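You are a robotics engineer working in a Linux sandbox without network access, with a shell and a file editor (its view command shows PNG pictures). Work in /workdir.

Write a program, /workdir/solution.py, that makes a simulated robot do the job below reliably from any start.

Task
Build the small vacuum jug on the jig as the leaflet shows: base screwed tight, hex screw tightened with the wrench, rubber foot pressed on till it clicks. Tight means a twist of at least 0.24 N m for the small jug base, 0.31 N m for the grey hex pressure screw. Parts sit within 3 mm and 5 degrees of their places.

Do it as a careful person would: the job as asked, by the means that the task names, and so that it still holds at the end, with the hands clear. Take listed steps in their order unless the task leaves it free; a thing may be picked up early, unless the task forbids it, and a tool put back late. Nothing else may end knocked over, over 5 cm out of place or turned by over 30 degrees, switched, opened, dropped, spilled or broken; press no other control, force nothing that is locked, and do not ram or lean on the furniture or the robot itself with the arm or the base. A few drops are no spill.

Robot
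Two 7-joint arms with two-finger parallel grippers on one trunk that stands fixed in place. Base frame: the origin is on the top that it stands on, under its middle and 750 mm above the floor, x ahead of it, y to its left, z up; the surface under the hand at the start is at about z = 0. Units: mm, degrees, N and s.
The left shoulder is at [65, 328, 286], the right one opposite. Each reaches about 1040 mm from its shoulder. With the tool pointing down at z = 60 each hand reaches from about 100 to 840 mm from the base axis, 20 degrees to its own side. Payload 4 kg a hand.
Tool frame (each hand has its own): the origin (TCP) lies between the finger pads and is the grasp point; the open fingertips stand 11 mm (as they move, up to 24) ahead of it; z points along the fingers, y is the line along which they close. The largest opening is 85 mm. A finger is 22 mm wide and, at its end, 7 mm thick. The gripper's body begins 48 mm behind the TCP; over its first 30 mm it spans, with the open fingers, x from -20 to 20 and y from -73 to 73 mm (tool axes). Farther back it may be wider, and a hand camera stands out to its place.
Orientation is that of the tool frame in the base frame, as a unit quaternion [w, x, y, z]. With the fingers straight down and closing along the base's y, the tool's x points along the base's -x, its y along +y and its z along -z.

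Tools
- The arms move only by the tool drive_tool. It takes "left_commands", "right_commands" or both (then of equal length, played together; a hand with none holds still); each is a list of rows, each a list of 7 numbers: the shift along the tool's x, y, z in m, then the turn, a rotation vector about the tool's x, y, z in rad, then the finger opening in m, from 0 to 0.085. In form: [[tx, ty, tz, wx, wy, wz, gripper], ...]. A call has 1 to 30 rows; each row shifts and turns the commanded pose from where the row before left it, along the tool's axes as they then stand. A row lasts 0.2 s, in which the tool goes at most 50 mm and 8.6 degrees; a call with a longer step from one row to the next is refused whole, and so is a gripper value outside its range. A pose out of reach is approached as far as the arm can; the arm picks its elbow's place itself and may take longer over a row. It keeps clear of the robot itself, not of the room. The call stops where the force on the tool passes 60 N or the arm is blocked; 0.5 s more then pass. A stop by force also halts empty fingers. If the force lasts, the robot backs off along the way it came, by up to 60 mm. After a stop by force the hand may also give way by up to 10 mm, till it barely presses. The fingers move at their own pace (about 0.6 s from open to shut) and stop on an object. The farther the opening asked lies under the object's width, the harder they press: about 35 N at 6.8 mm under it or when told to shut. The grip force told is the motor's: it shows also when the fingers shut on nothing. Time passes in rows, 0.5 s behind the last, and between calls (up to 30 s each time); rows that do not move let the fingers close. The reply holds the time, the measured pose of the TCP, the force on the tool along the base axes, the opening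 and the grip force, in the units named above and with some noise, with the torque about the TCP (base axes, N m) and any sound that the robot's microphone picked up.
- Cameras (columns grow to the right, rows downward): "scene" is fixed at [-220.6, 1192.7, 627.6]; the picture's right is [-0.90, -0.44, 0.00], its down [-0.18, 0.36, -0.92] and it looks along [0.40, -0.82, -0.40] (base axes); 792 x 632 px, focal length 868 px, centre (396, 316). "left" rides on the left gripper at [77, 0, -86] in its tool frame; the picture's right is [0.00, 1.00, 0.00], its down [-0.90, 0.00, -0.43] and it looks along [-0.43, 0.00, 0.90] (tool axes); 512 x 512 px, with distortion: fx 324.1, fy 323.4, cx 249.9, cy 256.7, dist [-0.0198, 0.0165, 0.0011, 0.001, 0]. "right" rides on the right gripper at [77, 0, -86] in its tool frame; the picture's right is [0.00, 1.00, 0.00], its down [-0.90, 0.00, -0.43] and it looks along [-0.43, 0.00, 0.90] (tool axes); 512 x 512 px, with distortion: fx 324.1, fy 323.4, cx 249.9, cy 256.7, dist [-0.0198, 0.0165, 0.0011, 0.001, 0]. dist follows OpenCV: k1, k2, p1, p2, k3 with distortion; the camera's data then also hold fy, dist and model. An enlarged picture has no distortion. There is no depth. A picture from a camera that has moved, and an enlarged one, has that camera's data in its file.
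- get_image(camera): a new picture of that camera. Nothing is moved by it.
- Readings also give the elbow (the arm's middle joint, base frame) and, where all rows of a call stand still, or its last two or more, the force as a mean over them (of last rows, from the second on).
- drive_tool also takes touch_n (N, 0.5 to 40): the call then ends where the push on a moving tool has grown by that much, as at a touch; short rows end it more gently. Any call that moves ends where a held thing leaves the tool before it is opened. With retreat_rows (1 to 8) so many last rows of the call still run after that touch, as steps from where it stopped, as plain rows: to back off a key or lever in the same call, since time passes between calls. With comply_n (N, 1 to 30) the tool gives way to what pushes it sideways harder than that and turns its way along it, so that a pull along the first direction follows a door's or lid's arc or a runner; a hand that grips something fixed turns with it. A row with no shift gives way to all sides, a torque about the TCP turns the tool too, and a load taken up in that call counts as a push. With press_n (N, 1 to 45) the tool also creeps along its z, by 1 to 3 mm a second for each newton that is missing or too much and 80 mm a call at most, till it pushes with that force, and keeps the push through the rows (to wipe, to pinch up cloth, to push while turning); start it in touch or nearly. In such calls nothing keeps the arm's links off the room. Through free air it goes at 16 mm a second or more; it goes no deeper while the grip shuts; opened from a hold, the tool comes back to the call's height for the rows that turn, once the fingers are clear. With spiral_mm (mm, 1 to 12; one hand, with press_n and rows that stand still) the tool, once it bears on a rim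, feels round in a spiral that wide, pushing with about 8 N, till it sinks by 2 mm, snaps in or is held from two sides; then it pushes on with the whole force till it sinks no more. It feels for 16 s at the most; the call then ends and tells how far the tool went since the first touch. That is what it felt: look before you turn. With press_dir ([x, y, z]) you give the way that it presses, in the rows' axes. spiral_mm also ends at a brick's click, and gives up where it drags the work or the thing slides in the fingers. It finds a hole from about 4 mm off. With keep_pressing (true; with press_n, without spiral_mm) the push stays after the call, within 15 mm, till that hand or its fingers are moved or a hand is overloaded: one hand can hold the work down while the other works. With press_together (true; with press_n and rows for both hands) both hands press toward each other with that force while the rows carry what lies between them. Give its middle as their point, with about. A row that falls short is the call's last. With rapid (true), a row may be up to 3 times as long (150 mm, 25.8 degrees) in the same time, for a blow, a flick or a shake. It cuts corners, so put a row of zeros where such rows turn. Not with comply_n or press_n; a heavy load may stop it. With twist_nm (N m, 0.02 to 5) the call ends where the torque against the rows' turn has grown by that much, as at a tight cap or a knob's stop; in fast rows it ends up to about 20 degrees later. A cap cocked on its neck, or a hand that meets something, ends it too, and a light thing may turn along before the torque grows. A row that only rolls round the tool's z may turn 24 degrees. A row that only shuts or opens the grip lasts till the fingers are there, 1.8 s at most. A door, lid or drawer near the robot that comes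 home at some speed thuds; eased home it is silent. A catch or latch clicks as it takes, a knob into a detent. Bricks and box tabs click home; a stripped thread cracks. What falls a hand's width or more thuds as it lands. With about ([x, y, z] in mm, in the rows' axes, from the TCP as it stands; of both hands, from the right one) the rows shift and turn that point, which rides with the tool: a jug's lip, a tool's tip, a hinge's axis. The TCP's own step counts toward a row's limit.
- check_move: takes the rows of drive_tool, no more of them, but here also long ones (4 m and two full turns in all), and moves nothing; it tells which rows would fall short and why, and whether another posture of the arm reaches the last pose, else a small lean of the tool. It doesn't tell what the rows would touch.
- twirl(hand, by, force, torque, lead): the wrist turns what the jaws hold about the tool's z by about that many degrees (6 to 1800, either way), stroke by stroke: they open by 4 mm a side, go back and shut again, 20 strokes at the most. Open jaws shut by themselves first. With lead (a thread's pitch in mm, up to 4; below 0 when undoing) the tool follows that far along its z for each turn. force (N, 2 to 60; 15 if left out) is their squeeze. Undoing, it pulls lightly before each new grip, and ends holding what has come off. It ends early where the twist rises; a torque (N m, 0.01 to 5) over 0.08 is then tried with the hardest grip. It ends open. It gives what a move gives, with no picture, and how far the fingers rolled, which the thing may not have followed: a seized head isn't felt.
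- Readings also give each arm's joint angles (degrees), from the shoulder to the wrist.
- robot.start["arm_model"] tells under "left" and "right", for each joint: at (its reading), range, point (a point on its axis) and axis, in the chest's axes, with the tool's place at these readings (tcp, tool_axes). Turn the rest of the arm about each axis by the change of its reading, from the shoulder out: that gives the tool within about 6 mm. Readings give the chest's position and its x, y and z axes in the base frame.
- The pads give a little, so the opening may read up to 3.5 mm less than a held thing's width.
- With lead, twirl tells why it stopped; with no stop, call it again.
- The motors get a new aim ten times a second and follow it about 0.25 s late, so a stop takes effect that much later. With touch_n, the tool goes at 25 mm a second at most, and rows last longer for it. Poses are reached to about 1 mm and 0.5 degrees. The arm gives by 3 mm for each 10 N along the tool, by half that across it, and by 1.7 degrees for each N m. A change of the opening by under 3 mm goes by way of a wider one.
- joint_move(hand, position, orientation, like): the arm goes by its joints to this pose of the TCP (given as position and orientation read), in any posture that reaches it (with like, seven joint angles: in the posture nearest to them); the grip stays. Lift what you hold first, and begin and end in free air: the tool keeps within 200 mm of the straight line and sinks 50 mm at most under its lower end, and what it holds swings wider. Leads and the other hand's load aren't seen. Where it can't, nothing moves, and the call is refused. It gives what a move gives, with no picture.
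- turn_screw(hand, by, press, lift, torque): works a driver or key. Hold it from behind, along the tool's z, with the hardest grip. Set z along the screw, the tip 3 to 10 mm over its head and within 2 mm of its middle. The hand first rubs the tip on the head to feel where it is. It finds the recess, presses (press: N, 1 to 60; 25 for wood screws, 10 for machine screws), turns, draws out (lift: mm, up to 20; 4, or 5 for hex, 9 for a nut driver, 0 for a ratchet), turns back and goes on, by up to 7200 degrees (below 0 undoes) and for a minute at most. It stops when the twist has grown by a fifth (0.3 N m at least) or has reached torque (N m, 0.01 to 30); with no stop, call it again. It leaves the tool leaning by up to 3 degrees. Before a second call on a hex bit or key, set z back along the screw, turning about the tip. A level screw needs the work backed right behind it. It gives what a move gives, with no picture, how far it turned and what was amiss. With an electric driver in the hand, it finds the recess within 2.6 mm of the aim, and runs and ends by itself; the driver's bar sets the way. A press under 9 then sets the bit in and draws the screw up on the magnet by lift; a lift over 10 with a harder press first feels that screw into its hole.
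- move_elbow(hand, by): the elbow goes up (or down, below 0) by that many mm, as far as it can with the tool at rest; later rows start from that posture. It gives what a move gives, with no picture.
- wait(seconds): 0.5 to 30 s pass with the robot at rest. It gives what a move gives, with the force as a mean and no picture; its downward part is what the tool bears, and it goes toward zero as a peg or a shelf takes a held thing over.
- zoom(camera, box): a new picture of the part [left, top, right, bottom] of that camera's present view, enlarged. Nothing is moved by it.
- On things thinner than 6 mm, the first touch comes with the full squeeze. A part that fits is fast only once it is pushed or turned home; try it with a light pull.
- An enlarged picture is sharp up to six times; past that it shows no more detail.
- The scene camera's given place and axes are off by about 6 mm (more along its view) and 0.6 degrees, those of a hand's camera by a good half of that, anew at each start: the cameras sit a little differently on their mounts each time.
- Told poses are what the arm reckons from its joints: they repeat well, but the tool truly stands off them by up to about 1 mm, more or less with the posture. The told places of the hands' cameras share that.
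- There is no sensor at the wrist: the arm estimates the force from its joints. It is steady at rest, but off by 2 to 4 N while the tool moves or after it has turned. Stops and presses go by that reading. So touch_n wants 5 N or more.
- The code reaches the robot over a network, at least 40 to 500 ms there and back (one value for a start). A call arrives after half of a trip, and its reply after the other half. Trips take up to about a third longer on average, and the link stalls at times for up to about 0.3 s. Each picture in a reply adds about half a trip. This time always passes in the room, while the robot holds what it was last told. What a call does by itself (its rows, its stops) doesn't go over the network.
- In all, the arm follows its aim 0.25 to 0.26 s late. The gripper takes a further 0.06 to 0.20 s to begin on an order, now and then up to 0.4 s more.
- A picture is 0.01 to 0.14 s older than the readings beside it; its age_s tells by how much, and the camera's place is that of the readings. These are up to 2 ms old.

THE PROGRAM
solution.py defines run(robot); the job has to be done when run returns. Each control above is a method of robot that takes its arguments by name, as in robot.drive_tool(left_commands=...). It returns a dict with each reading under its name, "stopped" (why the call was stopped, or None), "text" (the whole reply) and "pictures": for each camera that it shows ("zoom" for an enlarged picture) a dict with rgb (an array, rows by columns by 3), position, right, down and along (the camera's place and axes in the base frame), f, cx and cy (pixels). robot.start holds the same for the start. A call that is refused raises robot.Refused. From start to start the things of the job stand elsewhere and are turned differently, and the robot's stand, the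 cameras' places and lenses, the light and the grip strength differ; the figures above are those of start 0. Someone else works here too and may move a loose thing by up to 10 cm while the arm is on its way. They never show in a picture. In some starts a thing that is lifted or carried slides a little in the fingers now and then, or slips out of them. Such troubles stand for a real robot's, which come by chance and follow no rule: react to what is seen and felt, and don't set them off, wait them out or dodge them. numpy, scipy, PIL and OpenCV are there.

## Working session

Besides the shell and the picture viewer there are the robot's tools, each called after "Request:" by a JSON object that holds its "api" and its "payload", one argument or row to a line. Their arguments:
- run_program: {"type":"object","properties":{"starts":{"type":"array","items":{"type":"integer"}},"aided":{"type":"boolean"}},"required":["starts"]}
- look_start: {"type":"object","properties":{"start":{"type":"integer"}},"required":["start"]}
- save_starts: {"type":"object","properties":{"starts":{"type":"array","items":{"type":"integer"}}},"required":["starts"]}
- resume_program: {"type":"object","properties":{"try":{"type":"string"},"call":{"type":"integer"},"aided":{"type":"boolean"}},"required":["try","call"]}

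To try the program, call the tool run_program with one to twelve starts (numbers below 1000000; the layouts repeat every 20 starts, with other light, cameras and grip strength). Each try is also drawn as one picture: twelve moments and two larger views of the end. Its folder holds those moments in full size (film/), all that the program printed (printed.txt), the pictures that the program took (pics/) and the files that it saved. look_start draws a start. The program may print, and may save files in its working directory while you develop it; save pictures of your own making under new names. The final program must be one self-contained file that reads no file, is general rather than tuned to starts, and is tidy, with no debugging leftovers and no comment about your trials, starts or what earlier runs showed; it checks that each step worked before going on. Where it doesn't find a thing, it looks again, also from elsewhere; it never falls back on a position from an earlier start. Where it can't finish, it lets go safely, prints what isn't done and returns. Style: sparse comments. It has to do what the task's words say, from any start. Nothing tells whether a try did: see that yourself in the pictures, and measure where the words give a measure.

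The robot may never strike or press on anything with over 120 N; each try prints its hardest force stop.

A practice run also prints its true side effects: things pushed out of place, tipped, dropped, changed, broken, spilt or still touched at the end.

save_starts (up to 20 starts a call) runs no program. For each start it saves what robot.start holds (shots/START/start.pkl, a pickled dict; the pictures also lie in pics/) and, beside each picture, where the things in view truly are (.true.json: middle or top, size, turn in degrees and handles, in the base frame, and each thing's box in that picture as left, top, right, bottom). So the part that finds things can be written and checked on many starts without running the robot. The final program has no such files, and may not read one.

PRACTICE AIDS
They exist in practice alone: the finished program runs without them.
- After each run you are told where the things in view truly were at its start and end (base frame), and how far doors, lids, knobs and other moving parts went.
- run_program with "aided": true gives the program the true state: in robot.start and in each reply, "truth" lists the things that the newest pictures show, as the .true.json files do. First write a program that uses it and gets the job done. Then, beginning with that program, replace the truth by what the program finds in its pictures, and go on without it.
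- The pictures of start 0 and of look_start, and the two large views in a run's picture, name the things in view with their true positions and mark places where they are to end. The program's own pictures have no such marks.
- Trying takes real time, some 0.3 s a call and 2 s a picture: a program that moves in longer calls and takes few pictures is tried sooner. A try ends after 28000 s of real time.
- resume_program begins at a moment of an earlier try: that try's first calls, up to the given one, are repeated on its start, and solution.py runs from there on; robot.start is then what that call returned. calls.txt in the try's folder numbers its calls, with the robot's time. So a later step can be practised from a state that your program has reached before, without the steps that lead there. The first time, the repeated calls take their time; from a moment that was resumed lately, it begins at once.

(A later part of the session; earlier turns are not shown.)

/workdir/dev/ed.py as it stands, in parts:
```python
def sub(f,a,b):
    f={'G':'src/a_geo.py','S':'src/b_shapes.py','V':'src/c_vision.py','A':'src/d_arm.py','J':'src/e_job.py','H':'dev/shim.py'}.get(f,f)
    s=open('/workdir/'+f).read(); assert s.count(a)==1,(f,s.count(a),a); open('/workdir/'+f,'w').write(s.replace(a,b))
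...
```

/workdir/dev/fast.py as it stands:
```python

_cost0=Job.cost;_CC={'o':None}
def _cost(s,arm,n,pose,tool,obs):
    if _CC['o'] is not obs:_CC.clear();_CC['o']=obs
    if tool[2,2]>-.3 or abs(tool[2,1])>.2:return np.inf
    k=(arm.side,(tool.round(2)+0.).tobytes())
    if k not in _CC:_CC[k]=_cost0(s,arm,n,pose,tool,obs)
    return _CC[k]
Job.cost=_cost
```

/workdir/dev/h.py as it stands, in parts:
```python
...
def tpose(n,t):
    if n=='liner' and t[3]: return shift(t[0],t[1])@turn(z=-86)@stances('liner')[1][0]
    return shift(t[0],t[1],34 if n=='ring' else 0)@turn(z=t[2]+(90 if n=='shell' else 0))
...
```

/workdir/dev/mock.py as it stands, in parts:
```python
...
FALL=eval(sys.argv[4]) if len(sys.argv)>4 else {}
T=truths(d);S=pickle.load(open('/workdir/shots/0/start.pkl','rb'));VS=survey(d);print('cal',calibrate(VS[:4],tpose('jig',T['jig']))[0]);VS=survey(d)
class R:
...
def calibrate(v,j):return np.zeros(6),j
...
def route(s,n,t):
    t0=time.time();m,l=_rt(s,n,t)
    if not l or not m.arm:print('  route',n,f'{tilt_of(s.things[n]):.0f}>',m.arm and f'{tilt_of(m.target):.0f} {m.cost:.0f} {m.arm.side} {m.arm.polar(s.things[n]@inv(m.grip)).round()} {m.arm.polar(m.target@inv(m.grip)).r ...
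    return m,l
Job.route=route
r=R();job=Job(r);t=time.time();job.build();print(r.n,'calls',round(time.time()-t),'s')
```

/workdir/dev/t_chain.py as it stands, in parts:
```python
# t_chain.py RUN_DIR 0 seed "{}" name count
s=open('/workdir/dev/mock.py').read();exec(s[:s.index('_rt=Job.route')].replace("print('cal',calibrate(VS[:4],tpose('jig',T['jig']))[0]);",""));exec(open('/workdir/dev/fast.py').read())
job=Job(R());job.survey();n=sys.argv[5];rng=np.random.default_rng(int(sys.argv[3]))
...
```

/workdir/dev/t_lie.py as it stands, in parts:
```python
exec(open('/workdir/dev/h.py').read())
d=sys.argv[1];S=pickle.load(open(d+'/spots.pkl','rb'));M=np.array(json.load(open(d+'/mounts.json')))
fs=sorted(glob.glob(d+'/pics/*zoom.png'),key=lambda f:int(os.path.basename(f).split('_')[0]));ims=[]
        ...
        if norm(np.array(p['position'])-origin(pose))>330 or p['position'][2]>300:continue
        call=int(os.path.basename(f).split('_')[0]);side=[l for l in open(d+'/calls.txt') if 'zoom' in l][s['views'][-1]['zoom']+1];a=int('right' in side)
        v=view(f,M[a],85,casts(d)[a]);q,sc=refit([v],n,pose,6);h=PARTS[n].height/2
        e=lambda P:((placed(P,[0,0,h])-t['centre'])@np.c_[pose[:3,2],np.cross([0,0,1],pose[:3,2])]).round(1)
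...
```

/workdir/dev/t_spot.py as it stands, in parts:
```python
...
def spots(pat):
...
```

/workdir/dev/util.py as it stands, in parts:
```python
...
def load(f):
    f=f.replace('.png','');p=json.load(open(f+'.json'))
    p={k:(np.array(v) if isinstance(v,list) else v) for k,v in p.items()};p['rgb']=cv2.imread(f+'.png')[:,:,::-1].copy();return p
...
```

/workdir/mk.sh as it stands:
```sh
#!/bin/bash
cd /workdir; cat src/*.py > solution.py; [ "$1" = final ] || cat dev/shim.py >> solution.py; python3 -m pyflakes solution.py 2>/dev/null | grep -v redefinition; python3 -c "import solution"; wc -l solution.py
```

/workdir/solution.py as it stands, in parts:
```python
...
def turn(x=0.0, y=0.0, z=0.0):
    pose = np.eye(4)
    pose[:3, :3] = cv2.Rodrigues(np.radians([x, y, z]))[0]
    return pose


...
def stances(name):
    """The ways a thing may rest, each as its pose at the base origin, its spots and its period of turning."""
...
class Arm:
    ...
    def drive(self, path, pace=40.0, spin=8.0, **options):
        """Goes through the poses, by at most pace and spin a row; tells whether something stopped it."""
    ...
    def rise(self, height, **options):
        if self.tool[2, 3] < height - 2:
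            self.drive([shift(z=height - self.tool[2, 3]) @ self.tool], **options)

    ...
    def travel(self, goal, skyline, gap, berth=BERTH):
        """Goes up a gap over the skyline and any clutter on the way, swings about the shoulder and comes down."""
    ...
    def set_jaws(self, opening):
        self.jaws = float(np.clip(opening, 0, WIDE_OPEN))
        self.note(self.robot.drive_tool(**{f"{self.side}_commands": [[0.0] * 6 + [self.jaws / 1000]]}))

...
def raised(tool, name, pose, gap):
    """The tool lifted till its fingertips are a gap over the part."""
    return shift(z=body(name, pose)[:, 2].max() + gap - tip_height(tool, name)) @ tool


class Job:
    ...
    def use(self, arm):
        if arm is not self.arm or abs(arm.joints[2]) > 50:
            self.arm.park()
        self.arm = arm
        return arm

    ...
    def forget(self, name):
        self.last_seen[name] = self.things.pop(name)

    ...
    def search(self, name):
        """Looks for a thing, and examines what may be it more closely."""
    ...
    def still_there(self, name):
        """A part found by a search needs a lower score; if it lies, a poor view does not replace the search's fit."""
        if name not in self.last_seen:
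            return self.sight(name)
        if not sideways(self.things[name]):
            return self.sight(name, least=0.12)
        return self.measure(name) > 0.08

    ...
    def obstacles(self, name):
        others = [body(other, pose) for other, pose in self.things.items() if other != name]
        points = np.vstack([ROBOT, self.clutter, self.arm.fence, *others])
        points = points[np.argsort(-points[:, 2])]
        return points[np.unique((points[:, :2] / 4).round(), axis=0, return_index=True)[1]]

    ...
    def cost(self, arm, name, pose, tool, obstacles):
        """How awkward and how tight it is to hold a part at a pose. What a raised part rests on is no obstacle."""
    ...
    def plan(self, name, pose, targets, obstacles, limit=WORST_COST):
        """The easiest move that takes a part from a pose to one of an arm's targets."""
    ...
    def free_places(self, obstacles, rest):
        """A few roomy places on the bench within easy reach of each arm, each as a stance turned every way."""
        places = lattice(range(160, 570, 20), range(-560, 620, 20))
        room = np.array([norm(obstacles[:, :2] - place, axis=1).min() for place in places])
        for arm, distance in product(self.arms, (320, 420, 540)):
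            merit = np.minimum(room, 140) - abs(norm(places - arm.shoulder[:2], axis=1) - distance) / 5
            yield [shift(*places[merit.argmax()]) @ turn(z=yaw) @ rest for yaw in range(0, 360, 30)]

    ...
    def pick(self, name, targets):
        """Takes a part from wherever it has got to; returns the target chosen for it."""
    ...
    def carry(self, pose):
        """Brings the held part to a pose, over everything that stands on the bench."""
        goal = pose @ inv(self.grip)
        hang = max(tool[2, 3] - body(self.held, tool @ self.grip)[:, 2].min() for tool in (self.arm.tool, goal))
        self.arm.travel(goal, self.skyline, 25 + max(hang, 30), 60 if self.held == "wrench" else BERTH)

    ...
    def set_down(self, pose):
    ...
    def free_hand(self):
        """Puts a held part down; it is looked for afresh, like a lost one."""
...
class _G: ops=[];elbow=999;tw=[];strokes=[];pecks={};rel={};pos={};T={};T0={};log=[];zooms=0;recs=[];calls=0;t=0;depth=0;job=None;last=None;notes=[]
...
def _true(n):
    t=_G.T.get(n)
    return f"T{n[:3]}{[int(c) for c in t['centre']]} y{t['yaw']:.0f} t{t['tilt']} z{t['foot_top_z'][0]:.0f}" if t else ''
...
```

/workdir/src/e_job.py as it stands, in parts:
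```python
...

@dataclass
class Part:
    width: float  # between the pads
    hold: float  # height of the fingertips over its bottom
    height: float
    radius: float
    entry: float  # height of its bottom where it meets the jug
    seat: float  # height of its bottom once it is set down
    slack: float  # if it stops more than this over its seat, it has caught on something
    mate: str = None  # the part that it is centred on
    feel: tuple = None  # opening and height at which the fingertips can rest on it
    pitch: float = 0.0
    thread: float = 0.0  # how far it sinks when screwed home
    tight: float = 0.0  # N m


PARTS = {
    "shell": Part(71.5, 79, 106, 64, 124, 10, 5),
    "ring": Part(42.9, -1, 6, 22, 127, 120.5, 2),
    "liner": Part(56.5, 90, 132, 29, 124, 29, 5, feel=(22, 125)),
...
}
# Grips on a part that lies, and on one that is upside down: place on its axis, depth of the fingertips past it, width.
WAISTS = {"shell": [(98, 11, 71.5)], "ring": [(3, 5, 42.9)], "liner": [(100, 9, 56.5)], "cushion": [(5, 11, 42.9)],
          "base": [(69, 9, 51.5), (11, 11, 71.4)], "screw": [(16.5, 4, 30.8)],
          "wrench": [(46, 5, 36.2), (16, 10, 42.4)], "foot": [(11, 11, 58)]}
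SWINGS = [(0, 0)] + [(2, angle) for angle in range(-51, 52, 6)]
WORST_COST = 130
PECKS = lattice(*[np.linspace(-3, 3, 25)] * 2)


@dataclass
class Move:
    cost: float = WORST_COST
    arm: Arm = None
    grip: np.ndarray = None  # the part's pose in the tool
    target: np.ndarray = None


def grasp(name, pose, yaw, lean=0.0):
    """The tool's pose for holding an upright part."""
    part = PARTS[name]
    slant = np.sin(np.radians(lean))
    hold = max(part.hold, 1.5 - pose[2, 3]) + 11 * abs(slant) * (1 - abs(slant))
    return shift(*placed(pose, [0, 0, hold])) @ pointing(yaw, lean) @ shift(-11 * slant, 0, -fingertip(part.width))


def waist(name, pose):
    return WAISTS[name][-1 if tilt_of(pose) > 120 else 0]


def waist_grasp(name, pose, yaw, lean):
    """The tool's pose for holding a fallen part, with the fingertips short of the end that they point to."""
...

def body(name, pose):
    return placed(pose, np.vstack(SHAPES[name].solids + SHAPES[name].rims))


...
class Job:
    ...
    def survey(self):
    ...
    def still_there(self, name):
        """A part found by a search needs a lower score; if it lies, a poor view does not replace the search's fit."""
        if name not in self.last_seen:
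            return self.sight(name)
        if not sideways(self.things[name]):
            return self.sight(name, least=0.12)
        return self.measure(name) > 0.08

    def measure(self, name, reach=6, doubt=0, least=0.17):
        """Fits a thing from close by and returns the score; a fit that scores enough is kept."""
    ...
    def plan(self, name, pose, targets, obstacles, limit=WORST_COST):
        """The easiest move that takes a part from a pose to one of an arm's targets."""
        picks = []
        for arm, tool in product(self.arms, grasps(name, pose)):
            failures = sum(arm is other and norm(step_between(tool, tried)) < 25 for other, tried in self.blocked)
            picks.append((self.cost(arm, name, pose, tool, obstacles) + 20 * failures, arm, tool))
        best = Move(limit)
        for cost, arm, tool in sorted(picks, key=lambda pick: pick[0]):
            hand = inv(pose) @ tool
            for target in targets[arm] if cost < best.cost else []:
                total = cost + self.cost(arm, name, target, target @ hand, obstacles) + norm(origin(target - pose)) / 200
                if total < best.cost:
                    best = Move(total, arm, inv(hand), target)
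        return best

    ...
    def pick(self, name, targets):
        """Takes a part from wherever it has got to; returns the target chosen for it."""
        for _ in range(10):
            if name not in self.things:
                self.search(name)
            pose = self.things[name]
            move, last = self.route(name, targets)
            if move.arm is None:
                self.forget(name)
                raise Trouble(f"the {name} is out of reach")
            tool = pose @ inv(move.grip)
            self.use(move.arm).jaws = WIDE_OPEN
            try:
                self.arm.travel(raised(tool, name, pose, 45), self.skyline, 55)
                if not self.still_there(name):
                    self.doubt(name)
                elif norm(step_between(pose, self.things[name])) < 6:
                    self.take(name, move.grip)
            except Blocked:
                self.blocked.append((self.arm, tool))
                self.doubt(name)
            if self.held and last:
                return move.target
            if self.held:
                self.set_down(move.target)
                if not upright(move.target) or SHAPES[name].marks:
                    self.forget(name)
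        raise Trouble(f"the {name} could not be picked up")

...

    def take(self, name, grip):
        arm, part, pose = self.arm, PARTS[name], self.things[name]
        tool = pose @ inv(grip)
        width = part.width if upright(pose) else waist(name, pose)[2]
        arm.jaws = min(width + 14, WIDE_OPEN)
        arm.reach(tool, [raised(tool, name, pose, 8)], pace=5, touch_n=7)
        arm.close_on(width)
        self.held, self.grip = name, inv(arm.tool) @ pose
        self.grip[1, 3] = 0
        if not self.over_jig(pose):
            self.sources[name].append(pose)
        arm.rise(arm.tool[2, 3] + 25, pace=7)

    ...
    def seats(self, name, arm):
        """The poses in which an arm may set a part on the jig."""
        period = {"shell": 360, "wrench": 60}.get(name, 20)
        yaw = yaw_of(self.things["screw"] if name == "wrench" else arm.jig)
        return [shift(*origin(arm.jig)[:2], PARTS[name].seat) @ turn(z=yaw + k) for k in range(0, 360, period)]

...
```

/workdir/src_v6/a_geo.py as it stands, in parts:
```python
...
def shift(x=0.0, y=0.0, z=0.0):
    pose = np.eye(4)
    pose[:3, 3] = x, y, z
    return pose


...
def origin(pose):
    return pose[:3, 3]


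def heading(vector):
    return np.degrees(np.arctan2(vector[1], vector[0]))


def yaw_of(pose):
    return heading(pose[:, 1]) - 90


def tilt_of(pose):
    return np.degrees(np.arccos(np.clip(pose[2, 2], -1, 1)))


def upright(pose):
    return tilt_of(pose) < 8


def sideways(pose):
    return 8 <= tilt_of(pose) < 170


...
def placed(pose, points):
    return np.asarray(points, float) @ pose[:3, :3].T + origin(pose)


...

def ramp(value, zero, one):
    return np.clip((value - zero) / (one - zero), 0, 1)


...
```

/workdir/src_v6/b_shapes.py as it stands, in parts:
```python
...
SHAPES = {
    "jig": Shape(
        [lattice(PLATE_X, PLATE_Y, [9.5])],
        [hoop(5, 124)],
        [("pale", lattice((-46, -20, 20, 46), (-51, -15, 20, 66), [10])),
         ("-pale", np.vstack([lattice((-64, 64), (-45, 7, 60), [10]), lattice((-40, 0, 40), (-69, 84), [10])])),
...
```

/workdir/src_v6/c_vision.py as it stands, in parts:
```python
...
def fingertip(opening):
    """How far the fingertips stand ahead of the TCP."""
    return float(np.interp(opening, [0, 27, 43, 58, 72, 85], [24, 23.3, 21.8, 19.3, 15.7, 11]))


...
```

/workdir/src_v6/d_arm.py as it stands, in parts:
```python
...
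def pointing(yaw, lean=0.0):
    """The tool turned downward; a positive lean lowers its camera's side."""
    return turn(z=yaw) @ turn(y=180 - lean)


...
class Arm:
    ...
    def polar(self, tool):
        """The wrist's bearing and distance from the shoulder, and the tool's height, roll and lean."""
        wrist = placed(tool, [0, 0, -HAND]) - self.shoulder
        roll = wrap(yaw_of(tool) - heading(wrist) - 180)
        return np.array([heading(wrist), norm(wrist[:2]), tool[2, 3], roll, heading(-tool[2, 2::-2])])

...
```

View /workdir/v/a.png

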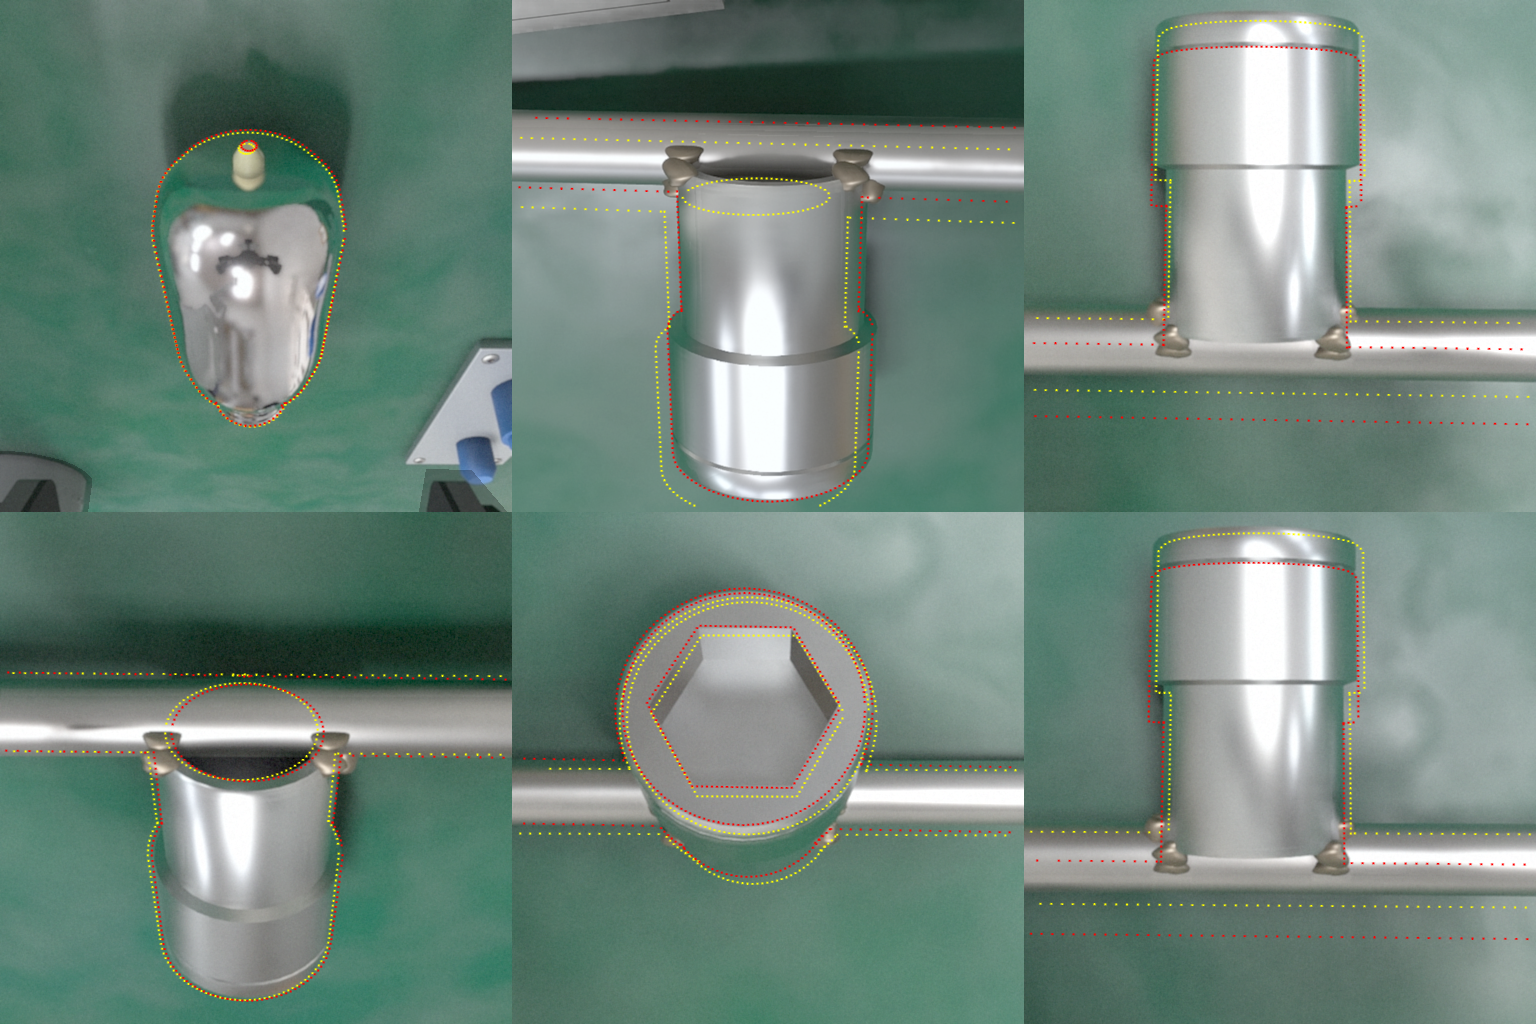

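```bash
cd /workdir && cat dev/ed.py && python3 - <<'EOF'
import sys;sys.path.insert(0,'dev');from ed import *
s=open(J).read()
a=s.index('# Grips on a part that lies');b=s.index('SWINGS =')
s=s[:a]+'''WAISTS = {
    "shell": [Waist(98, 11, 71.5), Waist(40, 9, 63.3, slants=(-0.3, 1), penalty=25)],
    "ring": [Waist(3, 5, 42.9)],
    "liner": [Waist(100, 9, 56.5)],
    "cushion": [Waist(5, 11, 42.9)],
    "base": [Waist(69, 9, 51.5, (0, 120)), Waist(11, 11, 71.4, (120, 180))],
    "screw": [Waist(16.5, 4, 30.8)],
    "wrench": [Waist(44, 5, 36.2, (0, 120), (-0.56, 0.56)), Waist(16, 10, 42.4, (120, 180))],
    "foot": [Waist(11, 11, 58)],
}
'''+s[b:]
s=s.replace('''

PARTS = {''','''

@dataclass
class Waist:
    """A grip on a fallen part."""
    station: float  # place on its axis
    depth: float  # of the fingertips past the axis
    width: float
    tilts: tuple = (0, 180)  # of the part
    slants: tuple = (-1, 1)  # cosines between the fingers and the axis
    penalty: float = 0.0


PARTS = {''',1)
a=s.index('def waist(name, pose)');b=s.index('def body(name')
s=s[:a]+'''def waist_grasp(name, pose, waist, yaw, lean):
    """The tool's pose for holding a fallen part, with the fingertips short of the end that they point to."""
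    across, _, along = pose[:3, 2] @ pointing(yaw, lean)[:3, :3]
    margin = 2.5 + waist.depth * abs(along) + 11 * abs(across)
    station = min(waist.station, PARTS[name].height - margin) if along > 0 else max(waist.station, margin)
    return shift(*placed(pose, [0, 0, station])) @ pointing(yaw, lean) @ shift(z=waist.depth - fingertip(waist.width))


def grasps(name, pose):
    """The ways to hold a part, each as the tool's pose, the width between the pads and a penalty."""
    if upright(pose):
        turns = {"shell": [a + b for a in (-90, 90) for b in range(-40, 41, 10)], "screw": range(0, 360, 60),
                 "wrench": (0, 180)}.get(name, range(0, 360, 15))
        for angle, lean in product(turns, (0, 10, 20, -10, -20) if name == "wrench" else (0, 10, 20, 28, 35, -15)):
            yield grasp(name, pose, yaw_of(pose) + angle, lean), PARTS[name].width, 0
        return
    yaw, step = (heading(pose[:, 2]), 180) if sideways(pose) else (yaw_of(pose) + 90, SHAPES[name].period or 30)
    for waist, angle, lean in product(WAISTS[name], range(0, 360, step), (-60, -52, -45, -38, -30, -16, 0, 16, 25, 35)):
        tool = waist_grasp(name, pose, waist, yaw + angle, lean)
        if within(tilt_of(pose), waist.tilts) and within(tool[:, 2] @ pose[:, 2], waist.slants):
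            yield tool, waist.width, waist.penalty


'''+s[b:]
open(J,'w').write(s)
sub(J,'''    grip: np.ndarray = None  # the part's pose in the tool
''','''    grip: np.ndarray = None  # the part's pose in the tool
    width: float = None
''')
sub(J,'for arm, tool in product(self.arms, grasps(name, pose)):','for arm, (tool, width, penalty) in product(self.arms, grasps(name, pose)):')
sub(J,'obstacles) + 20 * failures, arm, tool))','obstacles) + penalty + 20 * failures, arm, tool, width))')
sub(J,'for cost, arm, tool in sorted(picks','for cost, arm, tool, width in sorted(picks')
sub(J,'Move(total, arm, inv(hand), target)','Move(total, arm, inv(hand), width, target)')
sub(J,'self.take(name, move.grip)','self.take(name, move.grip, move.width)')
sub(J,'''    def take(self, name, grip):
        arm, part, pose = self.arm, PARTS[name], self.things[name]
        tool = pose @ inv(grip)
        width = part.width if upright(pose) else waist(name, pose)[2]
''','''    def take(self, name, grip, width):
        arm, pose = self.arm, self.things[name]
        tool = pose @ inv(grip)
''')
sub(J,'return self.measure(name) > 0.08','return self.measure(name, 2 if name == "wrench" else 6) > 0.08')
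sub(G,'''def ramp(value''','''def within(value, bounds):
    return bounds[0] <= value <= bounds[1]


def ramp(value''')
EOF
./mk.sh; cat runs/048_start280/pics/$(ls runs/048_start280/pics | grep json | head -1) | head -c 600; echo
cat > dev/t_r2.py <<'EOF'
s=open('/workdir/dev/mock.py').read();exec(s[:s.index('r=R();job=Job(r)')].replace("print('cal',calibrate(VS[:4],tpose('jig',T['jig']))[0]);",""));exec(open('/workdir/dev/fast.py').read())
job=Job(R());job.survey();sp=pickle.load(open(d+'/spots.pkl','rb'))[int(sys.argv[5])];n=sp['name'];job.things[n]=sp['found']
for _ in range(4):
    m,l=job.route(n,{a:job.seats(n,a) for a in job.arms})
    if not m.arm:break
    t=job.things[n]@inv(m.grip);print('    ',m.width,origin(t));job.blocked.append((m.arm,t))
EOF
(echo runs/048_start285 12; echo runs/047_start273 12; echo runs/047_start277 12) | xargs -P2 -L1 sh -c 'python3 dev/t_r2.py $0 0 1 "{}" $1'
```

```text
def sub(f,a,b):
    f={'G':'src/a_geo.py','S':'src/b_shapes.py','V':'src/c_vision.py','A':'src/d_arm.py','J':'src/e_job.py','H':'dev/shim.py'}.get(f,f)
    s=open('/workdir/'+f).read(); assert s.count(a)==1,(f,s.count(a),a); open('/workdir/'+f,'w').write(s.replace(a,b))
def func(f,name,new):
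    """replace a def (function or method) by name"""
    import re
    f='/workdir/'+{'G':'src/a_geo.py','S':'src/b_shapes.py','V':'src/c_vision.py','A':'src/d_arm.py','J':'src/e_job.py'}[f]
    L=open(f).read().split('\n');i,=[k for k,l in enumerate(L) if re.match(r'\s*def '+name+r'\(',l)]
    ind=len(L[i])-len(L[i].lstrip());j=i+1
    while j<len(L) and (not L[j].strip() or len(L[j])-len(L[j].lstrip())>ind):j+=1
    while not L[j-1].strip():j-=1
    if not new.strip():
        while not L[j].strip():j+=1
        L[i:j]=[]
    else: L[i:j]=new.strip('\n').split('\n')
    open(f,'w').write('\n'.join(L))
G,S,V,A,J,H='GSVAJH'
1510 solution.py
{"position": [362.1, 319.3, 437.4], "right": [0.0014, 1.0, 0.001], "down": [0.9025, -0.0016, 0.4308], "along": [0.4308, 0.0002, -0.9025], "f": 324.1, "cx": 249.9, "cy": 256.7, "fy": 323.4, "dist": [-0.0198, 0.0165, 0.0011, 0.001, 0], "model": "radial", "age_s": 0.076}
  route shell 83> 0 54 right [118. 521.  41.  49.  35.] [ 49. 461. 101.  93. -48.] 7s
  route shell 83> 0 96 right [ 96. 489.  41. 121.  35.] [ 53. 443. 101.  59. -48.] 7s
  route shell 83> 83 58 right [ 87. 452.  41. -23. -30.] [ 14. 495.  41.  76. -30.] 9sTraceback (most recent call last):
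  File "<stdin>", line 2, in <module>
FileNotFoundError: [Errno 2] No such file or directory: 'J'
Traceback (most recent call last):
  File "/workdir/dev/t_r2.py", line 6, in <module>
    t=job.things[n]@inv(m.grip);print('    ',m.width,origin(t));job.blocked.append((m.arm,t))
                                             ^^^^^^^
AttributeError: 'Move' object has no attribute 'width'
Traceback (most recent call last):
  File "/workdir/dev/t_r2.py", line 6, in <module>
    t=job.things[n]@inv(m.grip);print('    ',m.width,origin(t));job.blocked.append((m.arm,t))
                                             ^^^^^^^
AttributeError: 'Move' object has no attribute 'width'
Traceback (most recent call last):
  File "/workdir/dev/t_r2.py", line 6, in <module>
    t=job.things[n]@inv(m.grip);print('    ',m.width,origin(t));job.blocked.append((m.arm,t))
                                             ^^^^^^^
AttributeError: 'Move' object has no attribute 'width'
```

```bash
cd /workdir && python3 - <<'EOF' || exit
import sys;sys.path.insert(0,'dev');from ed import *
F='src/e_job.py'
s=open(F).read()
a=s.index('# Grips on a part that lies');b=s.index('SWINGS =')
s=s[:a]+'''WAISTS = {
    "shell": [Waist(98, 11, 71.5), Waist(40, 9, 63.3, slants=(-0.3, 1), penalty=25)],
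    "ring": [Waist(3, 5, 42.9)],
    "liner": [Waist(100, 9, 56.5)],
    "cushion": [Waist(5, 11, 42.9)],
    "base": [Waist(69, 9, 51.5, (0, 120)), Waist(11, 11, 71.4, (120, 180))],
    "screw": [Waist(16.5, 4, 30.8)],
    "wrench": [Waist(44, 5, 36.2, (0, 120), (-0.56, 0.56)), Waist(16, 10, 42.4, (120, 180))],
    "foot": [Waist(11, 11, 58)],
}
'''+s[b:]
s=s.replace('''

PARTS = {''','''

@dataclass
class Waist:
    """A grip on a fallen part."""
    station: float  # place on its axis
    depth: float  # of the fingertips past the axis
    width: float
    tilts: tuple = (0, 180)  # of the part
    slants: tuple = (-1, 1)  # cosines between the fingers and the axis
    penalty: float = 0.0


PARTS = {''',1)
a=s.index('def waist(name, pose)');b=s.index('def body(name')
s=s[:a]+'''def waist_grasp(name, pose, waist, yaw, lean):
    """The tool's pose for holding a fallen part, with the fingertips short of the end that they point to."""
    across, _, along = pose[:3, 2] @ pointing(yaw, lean)[:3, :3]
    margin = 2.5 + waist.depth * abs(along) + 11 * abs(across)
    station = min(waist.station, PARTS[name].height - margin) if along > 0 else max(waist.station, margin)
    return shift(*placed(pose, [0, 0, station])) @ pointing(yaw, lean) @ shift(z=waist.depth - fingertip(waist.width))


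def grasps(name, pose):
    """The ways to hold a part, each as the tool's pose, the width between the pads and a penalty."""
    if upright(pose):
        turns = {"shell": [a + b for a in (-90, 90) for b in range(-40, 41, 10)], "screw": range(0, 360, 60),
                 "wrench": (0, 180)}.get(name, range(0, 360, 15))
        for angle, lean in product(turns, (0, 10, 20, -10, -20) if name == "wrench" else (0, 10, 20, 28, 35, -15)):
            yield grasp(name, pose, yaw_of(pose) + angle, lean), PARTS[name].width, 0
        return
    yaw, step = (heading(pose[:, 2]), 180) if sideways(pose) else (yaw_of(pose) + 90, SHAPES[name].period or 30)
    for waist, angle, lean in product(WAISTS[name], range(0, 360, step), (-60, -52, -45, -38, -30, -16, 0, 16, 25, 35)):
        tool = waist_grasp(name, pose, waist, yaw + angle, lean)
        if within(tilt_of(pose), waist.tilts) and within(tool[:, 2] @ pose[:, 2], waist.slants):
            yield tool, waist.width, waist.penalty


'''+s[b:]
open(F,'w').write(s)
sub(J,'''    grip: np.ndarray = None  # the part's pose in the tool
''','''    grip: np.ndarray = None  # the part's pose in the tool
    width: float = None
''')
sub(J,'for arm, tool in product(self.arms, grasps(name, pose)):','for arm, (tool, width, penalty) in product(self.arms, grasps(name, pose)):')
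sub(J,'obstacles) + 20 * failures, arm, tool))','obstacles) + penalty + 20 * failures, arm, tool, width))')
sub(J,'for cost, arm, tool in sorted(picks','for cost, arm, tool, width in sorted(picks')
sub(J,'Move(total, arm, inv(hand), target)','Move(total, arm, inv(hand), width, target)')
sub(J,'self.take(name, move.grip)','self.take(name, move.grip, move.width)')
sub(J,'''    def take(self, name, grip):
        arm, part, pose = self.arm, PARTS[name], self.things[name]
        tool = pose @ inv(grip)
        width = part.width if upright(pose) else waist(name, pose)[2]
''','''    def take(self, name, grip, width):
        arm, pose = self.arm, self.things[name]
        tool = pose @ inv(grip)
''')
sub(J,'return self.measure(name) > 0.08','return self.measure(name, 2 if name == "wrench" else 6) > 0.08')
sub(G,'''def ramp(value''','''def within(value, bounds):
    return bounds[0] <= value <= bounds[1]


def ramp(value''')
EOF
./mk.sh; for r in 048_start285 047_start273 047_start277; do (python3 dev/t_r2.py runs/$r 0 1 "{}" 12 > /tmp/$r.txt 2>&1) & done; wait; tail /tmp/04*_start2*.txt
```

```text
1526 solution.py
==> /tmp/047_start273.txt <==
  route shell 83> 83 32 right [ 78. 646.  39. -40.   0.] [ 73. 619.  39.  17.   0.] 12s
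     63.3 [199.15 300.92  39.29]
  route shell 83> 83 34 left [ 16. 296.  38.  21.  35.] [ 17. 296.  38.  43.  35.] 13s
     63.3 [203.22 304.03  37.68]
  route shell 83> 83 52 right [ 78. 646.  39. -40.   0.] [ 73. 619.  39.  17.   0.] 13s
     63.3 [199.15 300.92  39.29]
  route shell 83> 83 54 left [ 16. 296.  38.  21.  35.] [ 17. 296.  38.  43.  35.] 14s
     63.3 [203.22 304.03  37.68]

==> /tmp/047_start277.txt <==
  route shell 83> 83 32 right [ 86. 472.  39. -22. -16.] [ 48. 269.  39.  42. -16.] 16s
     63.3 [133.44 216.96  38.95]
  route shell 83> 83 37 left [-91. 275.  38. -25.  35.] [ 42. 407.  38. -42.  35.] 17s
     63.3 [132.27 214.56  37.68]
  route shell 83> 83 52 right [ 86. 472.  39. -22. -16.] [ 48. 269.  39.  42. -16.] 18s
     63.3 [133.44 216.96  38.95]
  route shell 83> 83 57 left [-91. 275.  38. -25.  35.] [ 42. 407.  38. -42.  35.] 12s
     63.3 [132.27 214.56  37.68]

==> /tmp/048_start285.txt <==
  route shell 83> 0 54 right [118. 521.  41.  49.  35.] [ 49. 461. 101.  93. -48.] 12s
     71.5 [-10.25  91.14  41.38]
  route shell 83> 0 58 left [-141.  315.   41.  -52.   35.] [ 20. 419. 101. -88. -48.] 13s
     71.5 [-10.25  91.14  41.38]
  route shell 83> 0 62 right [ 116.  506.   42. -129.  -30.] [ 47. 462. 101. -85.  53.] 14s
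     71.5 [-9.91 91.06 41.61]
  route shell 83> 0 74 right [118. 521.  41.  49.  35.] [ 49. 461. 101.  93. -48.] 13s
     71.5 [-10.25  91.14  41.38]
```

```bash
cd /workdir && wc -l src/*.py solution.py && grep -n "Waist(40" src/e_job.py && cat dev/e_drop2.py && echo ------- && cat dev/e_drop3.py; ps aux --sort=-%cpu | head -4 | cut -c1-150
```

```text
   106 src/a_geo.py
   106 src/b_shapes.py
   290 src/c_vision.py
   245 src/d_arm.py
   648 src/e_job.py
  1526 solution.py
  2921 total
41:    "shell": [Waist(98, 11, 71.5), Waist(40, 9, 63.3, slants=(-0.3, 1), penalty=25)],

def _run(robot):
    job=Job(robot);job.survey();rng=np.random.default_rng(int(job.arms[0].mount[0]*1e6)%9999)
    for n in DROPS:
        _G.notes=[];_log('=====',n)
        try:
            seats={a:job.seats(n,a) for a in job.arms} if 'screw' in job.things or n!='wrench' else dict.fromkeys(job.arms,[job.things[n]])
            job.pick(n,seats);home=job.sources[n][0]
            arm=job.arm;arm.rise(arm.tool[2,3]+rng.uniform(90,170))
            arm.drive([arm.tool@turn(y=rng.uniform(-4,4) if n in('liner',) else rng.choice([-1,1])*rng.uniform(8,25),x=rng.choice([-15,15]) if n=='wrench' else 0)])
            arm.load_width=None;arm.set_jaws(85);arm.rise(arm.tool[2,3]+80);job.free_hand()
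            def step():
                job.pick(n,seats);job.arm.rise(230);job.check_grip([(0,0),(4,0),(8,0)]);job.set_down(job.sources[n][-1]);job.sight(n)
            try: step()
            except Trouble as e: print(' again',e);job.free_hand();step()
            t=_G.T[n]
            print(n,'OK' if t['tilt']%180<3 else 'BAD',[x.replace(' '+n,'') for x in _G.notes if not x.startswith(('slide','moved '+n))])
        except (Trouble,robot.Refused) as e:
            print(n,'X',e,_true(n));job.free_hand()
    _G.notes=[]
-------

def _run(robot):
    job=Job(robot);job.survey();rng=np.random.default_rng(int(job.arms[0].mount[0]*1e6)%9999);n='wrench'
    for k in range(N):
        _G.notes=[];_log('=====',n)
        try:
            job.pick(n,dict.fromkeys(job.arms,[job.things[n]]))
            arm=job.arm;arm.rise(arm.tool[2,3]+rng.uniform(20,60))
            arm.drive([arm.tool@turn(x=rng.choice([-34,34]))])
            arm.load_width=None;arm.set_jaws(85);arm.drive([arm.tool@shift(z=-80)]);arm.drive([shift(*origin(arm.tool))@pointing(yaw_of(arm.tool))]);job.free_hand()
            job.insist(job.return_wrench)
            t=_G.T[n]
            print('OK' if t['tilt']%180<3 else 'BAD',[x.replace(' '+n,'') for x in _G.notes[_G.notes.index("search wrench")+1:]])
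        except (Trouble,robot.Refused) as e:
            print(n,'X',e,_true(n));job.free_hand();break
    _G.notes=[]
USER       PID %CPU %MEM    VSZ   RSS TTY      STAT START   TIME COMMAND
root         1  0.4  0.3  66928 14360 ?        S<Ll 01:40   5:52 /process_api --firecracker-init --addr 0.0.0.0:2024 --max-ws-buffer-size 32768 --bloc
root        43  0.0  0.0      0     0 ?        SN   01:40   0:12 [khugepaged]
```

```bash
cd /workdir && cat > dev/e_waist.py <<'EOF'

def _run(robot):
    job=Job(robot);job.survey();n='shell';seats={a:job.seats(n,a) for a in job.arms}
    job.pick(n,seats);arm=job.arm;o=job.obstacles(n)
    spot=min(sum(job.free_places(o,np.eye(4)),[]),key=lambda p:job.cost(arm,n,p,p@inv(job.grip),o)-min(norm(o[:,:2]-origin(p)[:2],axis=1).min(),160)/10)
    job.carry(shift(z=60)@spot);arm.drive([shift(z=-55)@arm.tool@turn(y=35)],pace=10,spin=4)
    arm.load_width=None;arm.set_jaws(85);arm.rise(arm.tool[2,3]+80);job.free_hand()
    first,second=WAISTS[n]
    for sl in ((-.3,.3),(.35,.7),(.7,1)):
        WAISTS[n]=[Waist(second.station,second.depth,second.width,slants=sl)]
        try:
            job.search(n);p=job.things[n]
            if upright(p):print('upright');break
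            o=job.obstacles(n);spots=[q for st in stances(n)[1:] for g in job.free_places(o,st[0]) for q in g]
            m=job.plan(n,p,dict.fromkeys(job.arms,spots),o)
            if not m.arm:print('none',sl);job.forget(n);continue
            job.use(m.arm).jaws=85;job.arm.travel(raised(p@inv(m.grip),n,p,45),job.skyline,55);job.still_there(n)
            job.take(n,m.grip,m.width);op=job.arm.opening;t1=_true(n);job.arm.rise(230);t2=_true(n);job.set_down(m.target)
            print(sl,op,t1,t2,_true(n));job.forget(n)
        except Trouble as e:
            print(sl,'X',e,_G.ops[-2:]);job.free_hand();job.things.pop(n,None)
    _G.notes=[]
EOF
./mk.sh && cat dev/e_waist.py >> solution.py && python3 -c "import solution"
```

```text
1526 solution.py
```

Request:
{"api": "run_program", "payload": {
  "starts": [286,287],
  "aided": true
}}

```text
start 286: the program ran to its end; ended at 187 s after 80 calls; force stops 0; side effects: none; picture: runs/049_start286/film.png
truly, at the start (base frame, mm): small jug shell middle [382.0, 119.0, 53.0], turned 134.0 degrees; small seal ring middle [385.0, 286.0, 37.0], turned -90.0 degrees; small glass liner middle [139.0, 192.0, 66.0], turned 174.0 degrees; red rubber cushion middle [207.0, 82.0, 7.0], turned -155.0 degrees; small jug base middle [321.0, -310.0, 38.0], turned -109.0 degrees; grey hex pressure screw middle [318.0, -204.0, 11.0], turned -98.0 degrees; grey rubber foot middle [274.0, -429.0, 11.0], turned -151.0 degrees; bench socket wrench middle [442.0, -311.0, 36.0], turned -108.0 degrees; leaflet middle [596.0, 43.0, 133.0], turned -95.0 degrees; box of rubber feet middle [645.0, -520.0, 35.0], turned -94.0 degrees
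truly, at the end (base frame, mm): small jug shell middle [438.0, -590.0, 53.0], turned 43.0 degrees; small seal ring middle [385.0, 286.0, 37.0], turned -90.0 degrees; small glass liner middle [139.0, 192.0, 66.0], turned 174.0 degrees; red rubber cushion middle [207.0, 82.0, 7.0], turned -155.0 degrees; small jug base middle [321.0, -310.0, 38.0], turned -109.0 degrees; grey hex pressure screw middle [318.0, -204.0, 11.0], turned -98.0 degrees; grey rubber foot middle [274.0, -429.0, 11.0], turned -151.0 degrees; bench socket wrench middle [442.0, -311.0, 36.0], turned -108.0 degrees; box of rubber feet middle [645.0, -520.0, 35.0], turned -94.0 degrees
upright
elbow 549 cpu 33 []

start 287: the program ran to its end; ended at 256 s after 114 calls; force stops 0; side effects: none; picture: runs/049_start287/film.png
truly, at the start (base frame, mm): small jug shell middle [343.0, 201.0, 53.0], turned 121.0 degrees; small seal ring middle [385.0, 386.0, 37.0], turned -90.0 degrees; small glass liner middle [444.0, 71.0, 66.0], turned 47.0 degrees; red rubber cushion middle [196.0, 150.0, 7.0], turned -81.0 degrees; small jug base middle [234.0, -144.0, 38.0], turned -139.0 degrees; grey hex pressure screw middle [243.0, -4.0, 11.0], turned -93.0 degrees; grey rubber foot middle [242.0, -286.0, 11.0], turned -64.0 degrees; leaflet middle [615.0, 47.0, 133.0], turned -90.0 degrees; bench socket wrench middle [408.0, -245.0, 36.0], turned -79.0 degrees
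truly, at the end (base frame, mm): small jug shell middle [253.0, 508.0, 28.0], turned 93.0 degrees; small seal ring middle [385.0, 386.0, 37.0], turned -90.0 degrees; small glass liner middle [444.0, 71.0, 66.0], turned 47.0 degrees; red rubber cushion middle [196.0, 150.0, 7.0], turned -81.0 degrees; small jug base middle [234.0, -144.0, 38.0], turned -139.0 degrees; grey hex pressure screw middle [243.0, -4.0, 11.0], turned -93.0 degrees; grey rubber foot middle [242.0, -286.0, 11.0], turned -64.0 degrees; bench socket wrench middle [408.0, -245.0, 36.0], turned -79.0 degrees
(-0.3, 0.3) 64.1 Tshe[204, 572, 52] y-176 t83 z-7 Tshe[204, 571, 219] y-176 t83 z160 Tshe[253, 508, 28] y93 t83 z-31
none (0.35, 0.7)
none (0.7, 1)
elbow 519 cpu 61 []
```

```bash
cd /workdir && tail -9 runs/049_start287/log.txt | cut -c1-170; sed -i 's/Waist(40, 9, 63.3,/Waist(40, 9, 64,/' src/e_job.py; cat > dev/t_r3.py <<'EOF'
s=open('/workdir/dev/mock.py').read();exec(s[:s.index('r=R();job=Job(r)')].replace("print('cal',calibrate(VS[:4],tpose('jig',T['jig']))[0]);",""))
job=Job(R());job.survey();sp=pickle.load(open(d+'/spots.pkl','rb'))[int(sys.argv[5])];n=sp['name'];p=job.things[n]=sp['found'];o=job.obstacles(n)
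for a in job.arms:
    for t,w,_ in grasps(n,p):
        c=job.cost(a,n,p,t,o)
        if w<70 and c<1e9:print(a.side,round(t[:,2]@p[:,2],2),a.polar(t).round(),round(c))
EOF
python3 dev/t_r3.py runs/049_start287 0 1 "{}" -1; echo;  python3 dev/t_r3.py runs/048_start285 0 1 "{}" 12
```

```text
[85 198s]   ! ['r5: touch'] [238.7, 519.5, 39.0] F [0.7, 0.1, -0.3] Mz 0.07 op 64.1 Tshe[253, 509, 28] y94 t83 z-31
[86 199s]   ! ['r3: touch'] [238.6, 519.6, 39.0] F [0.9, 0.2, 0.3] Mz -0.04 op 64.1 Tshe[253, 509, 28] y93 t83 z-31
[89 203s] set [198.4 520.0  25.5] y0.0 t83 ['Tshe[253, 508, 28] y93 t83 z-31']
[96 211s]  spot shell 340 [198.6 518.8  25.5] y-0.4 t83 ['24t83', '24t83', '24t83', '16t83'] Tshe[253, 508, 28] y93 t83 z-31 # 11
[102 226s]  spot shell 35 [198.4 518.9  25.5] y-0.0 t83 ['21t83', '21t83', '21t83', '15t83'] Tshe[253, 508, 28] y93 t83 z-31 # 12
[102 226s] plan shell None
[108 241s]  spot shell 340 [198.4 519.2  25.5] y-0.5 t83 ['24t83', '24t83', '24t83', '16t83'] Tshe[253, 508, 28] y93 t83 z-31 # 13
[114 256s]  spot shell 35 [198.1 519.6  25.5] y-0.2 t83 ['21t83', '21t83', '21t83', '21t83'] Tshe[253, 508, 28] y93 t83 z-31 # 14
[114 256s] plan shell None
left -0.12 [ 47. 260.  39. -47.   0.] 1

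left 0.16 [-75. 281.  39.  62.  16.] 81
left 0.31 [-67. 306.  38.  54.  25.] 69
left 0.47 [-60. 336.  38.  48.  35.] 56
right -0.12 [  92.  408.   39. -104.    0.] 107
right 0.16 [ 79. 396.  39. -92.  16.] 82
right 0.31 [ 72. 397.  38. -85.  25.] 70
right 0.47 [ 66. 404.  38. -78.  35.] 57
right 0.39 [ 69. 400.  38.  98. -30.] 60
right 0.16 [ 79. 396.  39.  88. -16.] 82
right -0.12 [ 92. 408.  39.  76.   0.] 105
```

```bash
cd /workdir && ./mk.sh final && awk 'length>125{print FILENAME": "FNR": "length": "$0}' src/*.py; grep -n "#" solution.py | cut -c1-150; sed -n '/    def pick/,/    def doubt/p' solution.py
```

```text
1395 solution.py
src/b_shapes.py: 19: 127: SPOUT = np.array([[side * x, y, z] for side in (-1, 1) for x, y, z in ((9, -26, 0), (5, -36, 0), (2, -38.5, 0), (3, -28, 22))])
src/c_vision.py: 190: 127:     spread = np.array([np.r_[2 * along, still], np.r_[across, still], np.r_[2.5 * up, still], 3 * swing, np.r_[still, 3 * up]])
16:# Geometry
107:# What things look like
115:    least: float = 0.0  # score that a sighting needs
117:    under: tuple = ()  # rims seen from below
118:    marks: tuple = ()  # spots that tell which way it is turned
179:# How a fallen part may lie, as its tilt and its spin about its own axis; on its side comes first.
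213:# Vision
391:        # It rolls till one end of its bar rests on something.
449:            # Enlarged views disagree by more than an edge's width.
503:# Arms
748:# The job
752:    width: float  # between the pads
753:    hold: float  # height of the fingertips over its bottom
756:    entry: float  # height of its bottom where it meets the jug
757:    seat: float  # height of its bottom once it is set down
758:    slack: float  # if it stops more than this over its seat, it has caught on something
759:    mate: str = None  # the part that it is centred on
760:    feel: tuple = None  # opening and height at which the fingertips can rest on it
762:    thread: float = 0.0  # how far it sinks when screwed home
763:    tight: float = 0.0  # N m
769:    station: float  # place on its axis
770:    depth: float  # of the fingertips past the axis
772:    tilts: tuple = (0, 180)  # of the part
773:    slants: tuple = (-1, 1)  # cosines between the fingers and the axis
806:    grip: np.ndarray = None  # the part's pose in the tool
861:        self.sources = defaultdict(list)  # poses on the bench that each part was taken from
862:        self.doubts = defaultdict(list)  # poses at which each part could not be taken
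875:    # Finding things
997:    # Picking up and carrying
1121:            # Its bar may rest on the slanting fingers.
1140:    # Work on the jig
1176:            # A small gap that stays may only mean that the part has slid in the fingers.
1260:            # The arm slackens after a stop, so the twist is built up again in small steps.
1290:    # The leaflet's steps
    def pick(self, name, targets):
        """Takes a part from wherever it has got to; returns the target chosen for it."""
        for _ in range(10):
            if name not in self.things:
                self.search(name)
            pose = self.things[name]
            move, last = self.route(name, targets)
            if move.arm is None:
                self.forget(name)
                raise Trouble(f"the {name} is out of reach")
            tool = pose @ inv(move.grip)
            self.use(move.arm).jaws = WIDE_OPEN
            try:
                self.arm.travel(raised(tool, name, pose, 45), self.skyline, 55)
                if not self.still_there(name):
                    self.doubt(name)
                elif norm(step_between(pose, self.things[name])) < 6:
                    self.take(name, move.grip, move.width)
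            except Blocked:
                self.blocked.append((self.arm, tool))
                self.doubt(name)
            if self.held and last:
                return move.target
            if self.held:
                self.set_down(move.target)
                if not upright(move.target) or SHAPES[name].marks:
                    self.forget(name)
        raise Trouble(f"the {name} could not be picked up")

    def doubt(self, name):
```

```bash
cd /workdir && python3 - <<'EOF' || exit
import sys;sys.path.insert(0,'dev');from ed import *
sub(S,"SPOUT = np.array([[side * x, y, z] for side in (-1, 1) for x, y, z in ((9,","SPOUT = np.array([[side * x, y, z] for side in (-1, 1) for x, y, z in\n                  ((9,")
sub(V,"np.r_[2.5 * up, still], 3 * swing,","np.r_[2.5 * up, still],\n                       3 * swing,")
EOF
sed -i "s/a=int('right' in side)/a=int([l for l in open(d+'\/log.txt') if re.match(r'\\\\[(\\\\d+)',l) and int(l[1:].split()[0])<int(side.split()[0]) and ' pick \\\\['.replace('\\\\\\\\','') in l][-1].count('right')>0)/; s/refit(\[v\],n,pose,6)/refit([v],n,pose,2 if n=='wrench' else 6)/; 1a import re" dev/t_lie.py
for r in 048_start283 048_start298 048_start280; do python3 dev/t_lie.py runs/$r 2>&1 | grep -v Warn | cut -c13-; done; python3 dev/t_lie.py runs/047_start278 2>&1 | tail -8 | cut -c13-; ./mk.sh final; timeout 300 python3 dev/mock.py runs/046_start261 0.1 3 | tail -4
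```

```text
s.path.basename(f).split('_')[0]);side=[l for l in open(d+'/calls.txt') if 'zoom' in l][s['views'][-1]['zoom']+1];a=int([l for l in open(d+'/log.txt') if re.match(r'\[(\d+)',l) and int(l[1:].split()[0])<int(side.split()[0]) and ' pick \['.replace('\\','') in l][-1].count('right')>0)
 10 wrench 1 look 25 t95 search [-0.9 -0.3] close [-1.1 -0.5] 0.23
 12 wrench 1 look 61 t95 search [-1.2 -0.3] close [-0.7 -0.5] 0.16
 14 wrench 1 look 61 t95 search [-0.1 -0.6] close [-0.2 -0.7] 0.24
 16 wrench 1 look 26 t95 search [0.6 0.3] close [0.6 0.2] 0.23
 18 wrench 1 look 25 t95 search [0.2 1.1] close [-0.1  1. ] 0.25
 20 wrench 1 look 25 t95 search [-0.3  1.2] close [-0.7  1.2] 0.26
 22 wrench 0 look 13 t95 search [-0.2  0.4] close [0.4 1.7] 0.24
s.path.basename(f).split('_')[0]);side=[l for l in open(d+'/calls.txt') if 'zoom' in l][s['views'][-1]['zoom']+1];a=int([l for l in open(d+'/log.txt') if re.match(r'\[(\d+)',l) and int(l[1:].split()[0])<int(side.split()[0]) and ' pick \['.replace('\\','') in l][-1].count('right')>0)
 10 wrench 1 look 25 t95 search [0.8 0.2] close [ 0.6 -0.5] 0.21
 12 wrench 0 look 12 t95 search [-1.3 -1.1] close [-1.5 -0.8] 0.29
s.path.basename(f).split('_')[0]);side=[l for l in open(d+'/calls.txt') if 'zoom' in l][s['views'][-1]['zoom']+1];a=int([l for l in open(d+'/log.txt') if re.match(r'\[(\d+)',l) and int(l[1:].split()[0])<int(side.split()[0]) and ' pick \['.replace('\\','') in l][-1].count('right')>0)
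 11 liner 0 look 61 t90 search [-0.4  0.3] close [0.5 0.2] 0.25
 15 wrench 1 look 26 t95 search [0.2 2.2] close [1.1 1.6] 0.25
 17 wrench 0 look 12 t95 search [1.3 1. ] close [-0.   0.2] 0.23
 19 wrench 0 look 60 t95 search [1.7 0.9] close [1.5 0. ] 0.13
 21 wrench 0 look 9 t150 search [0.3 0.5] close [-0.5  0.5] 0.17
 23 wrench 0 look 13 t95 search [1.1 1.9] close [-0.4  0.6] 0.22
 25 wrench 0 look 60 t95 search [1.1 2.7] close [1.7 0.3] 0.13
 27 wrench 0 look 12 t95 search [1.  2.1] close [-0.5  0.1] 0.23
 29 wrench 1 look 60 t95 search [1.5 2. ] close [0.8 1.8] 0.22
 31 wrench 0 look 12 t95 search [0.3 3.2] close [-0.4  0.7] 0.23
 33 wrench 1 look 42 t95 search [-0.   2.3] close [1.3 1.4] 0.13
 35 wrench 0 look 12 t95 search [1.  0.1] close [-0.7  0.2] 0.20
 37 wrench 0 look 13 t95 search [1.8 0.9] close [-0.1  0.5] 0.22
 42 wrench 0 look 26 t95 search [2.  1.1] close [-0.8  1.6] 0.19
 44 wrench 0 look 26 t95 search [1.8 0.9] close [0.5 1.4] 0.17
 46 wrench 0 look 26 t95 search [1.5 0.5] close [-0.   1.3] 0.21
 48 wrench 0 look 25 t95 search [1.6 0.1] close [0.3 0.8] 0.20
 50 wrench 0 look 26 t95 search [2.1 0.3] close [0.8 0.8] 0.18
 52 wrench 0 look 25 t95 search [1.8 1.2] close [0.  1.9] 0.24
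 54 wrench 0 look 25 t95 search [ 1.5 -0.3] close [0.4 0.4] 0.20
 56 wrench 0 look 25 t95 search [1.7 0.2] close [-0.1  1.1] 0.20
1397 solution.py
cal [-0.12  0.53 -1.37 -0.02 -0.08 -0.01]
Trying again: the fingers did not close on the part.
The jug is built.
376 calls 14 s
```

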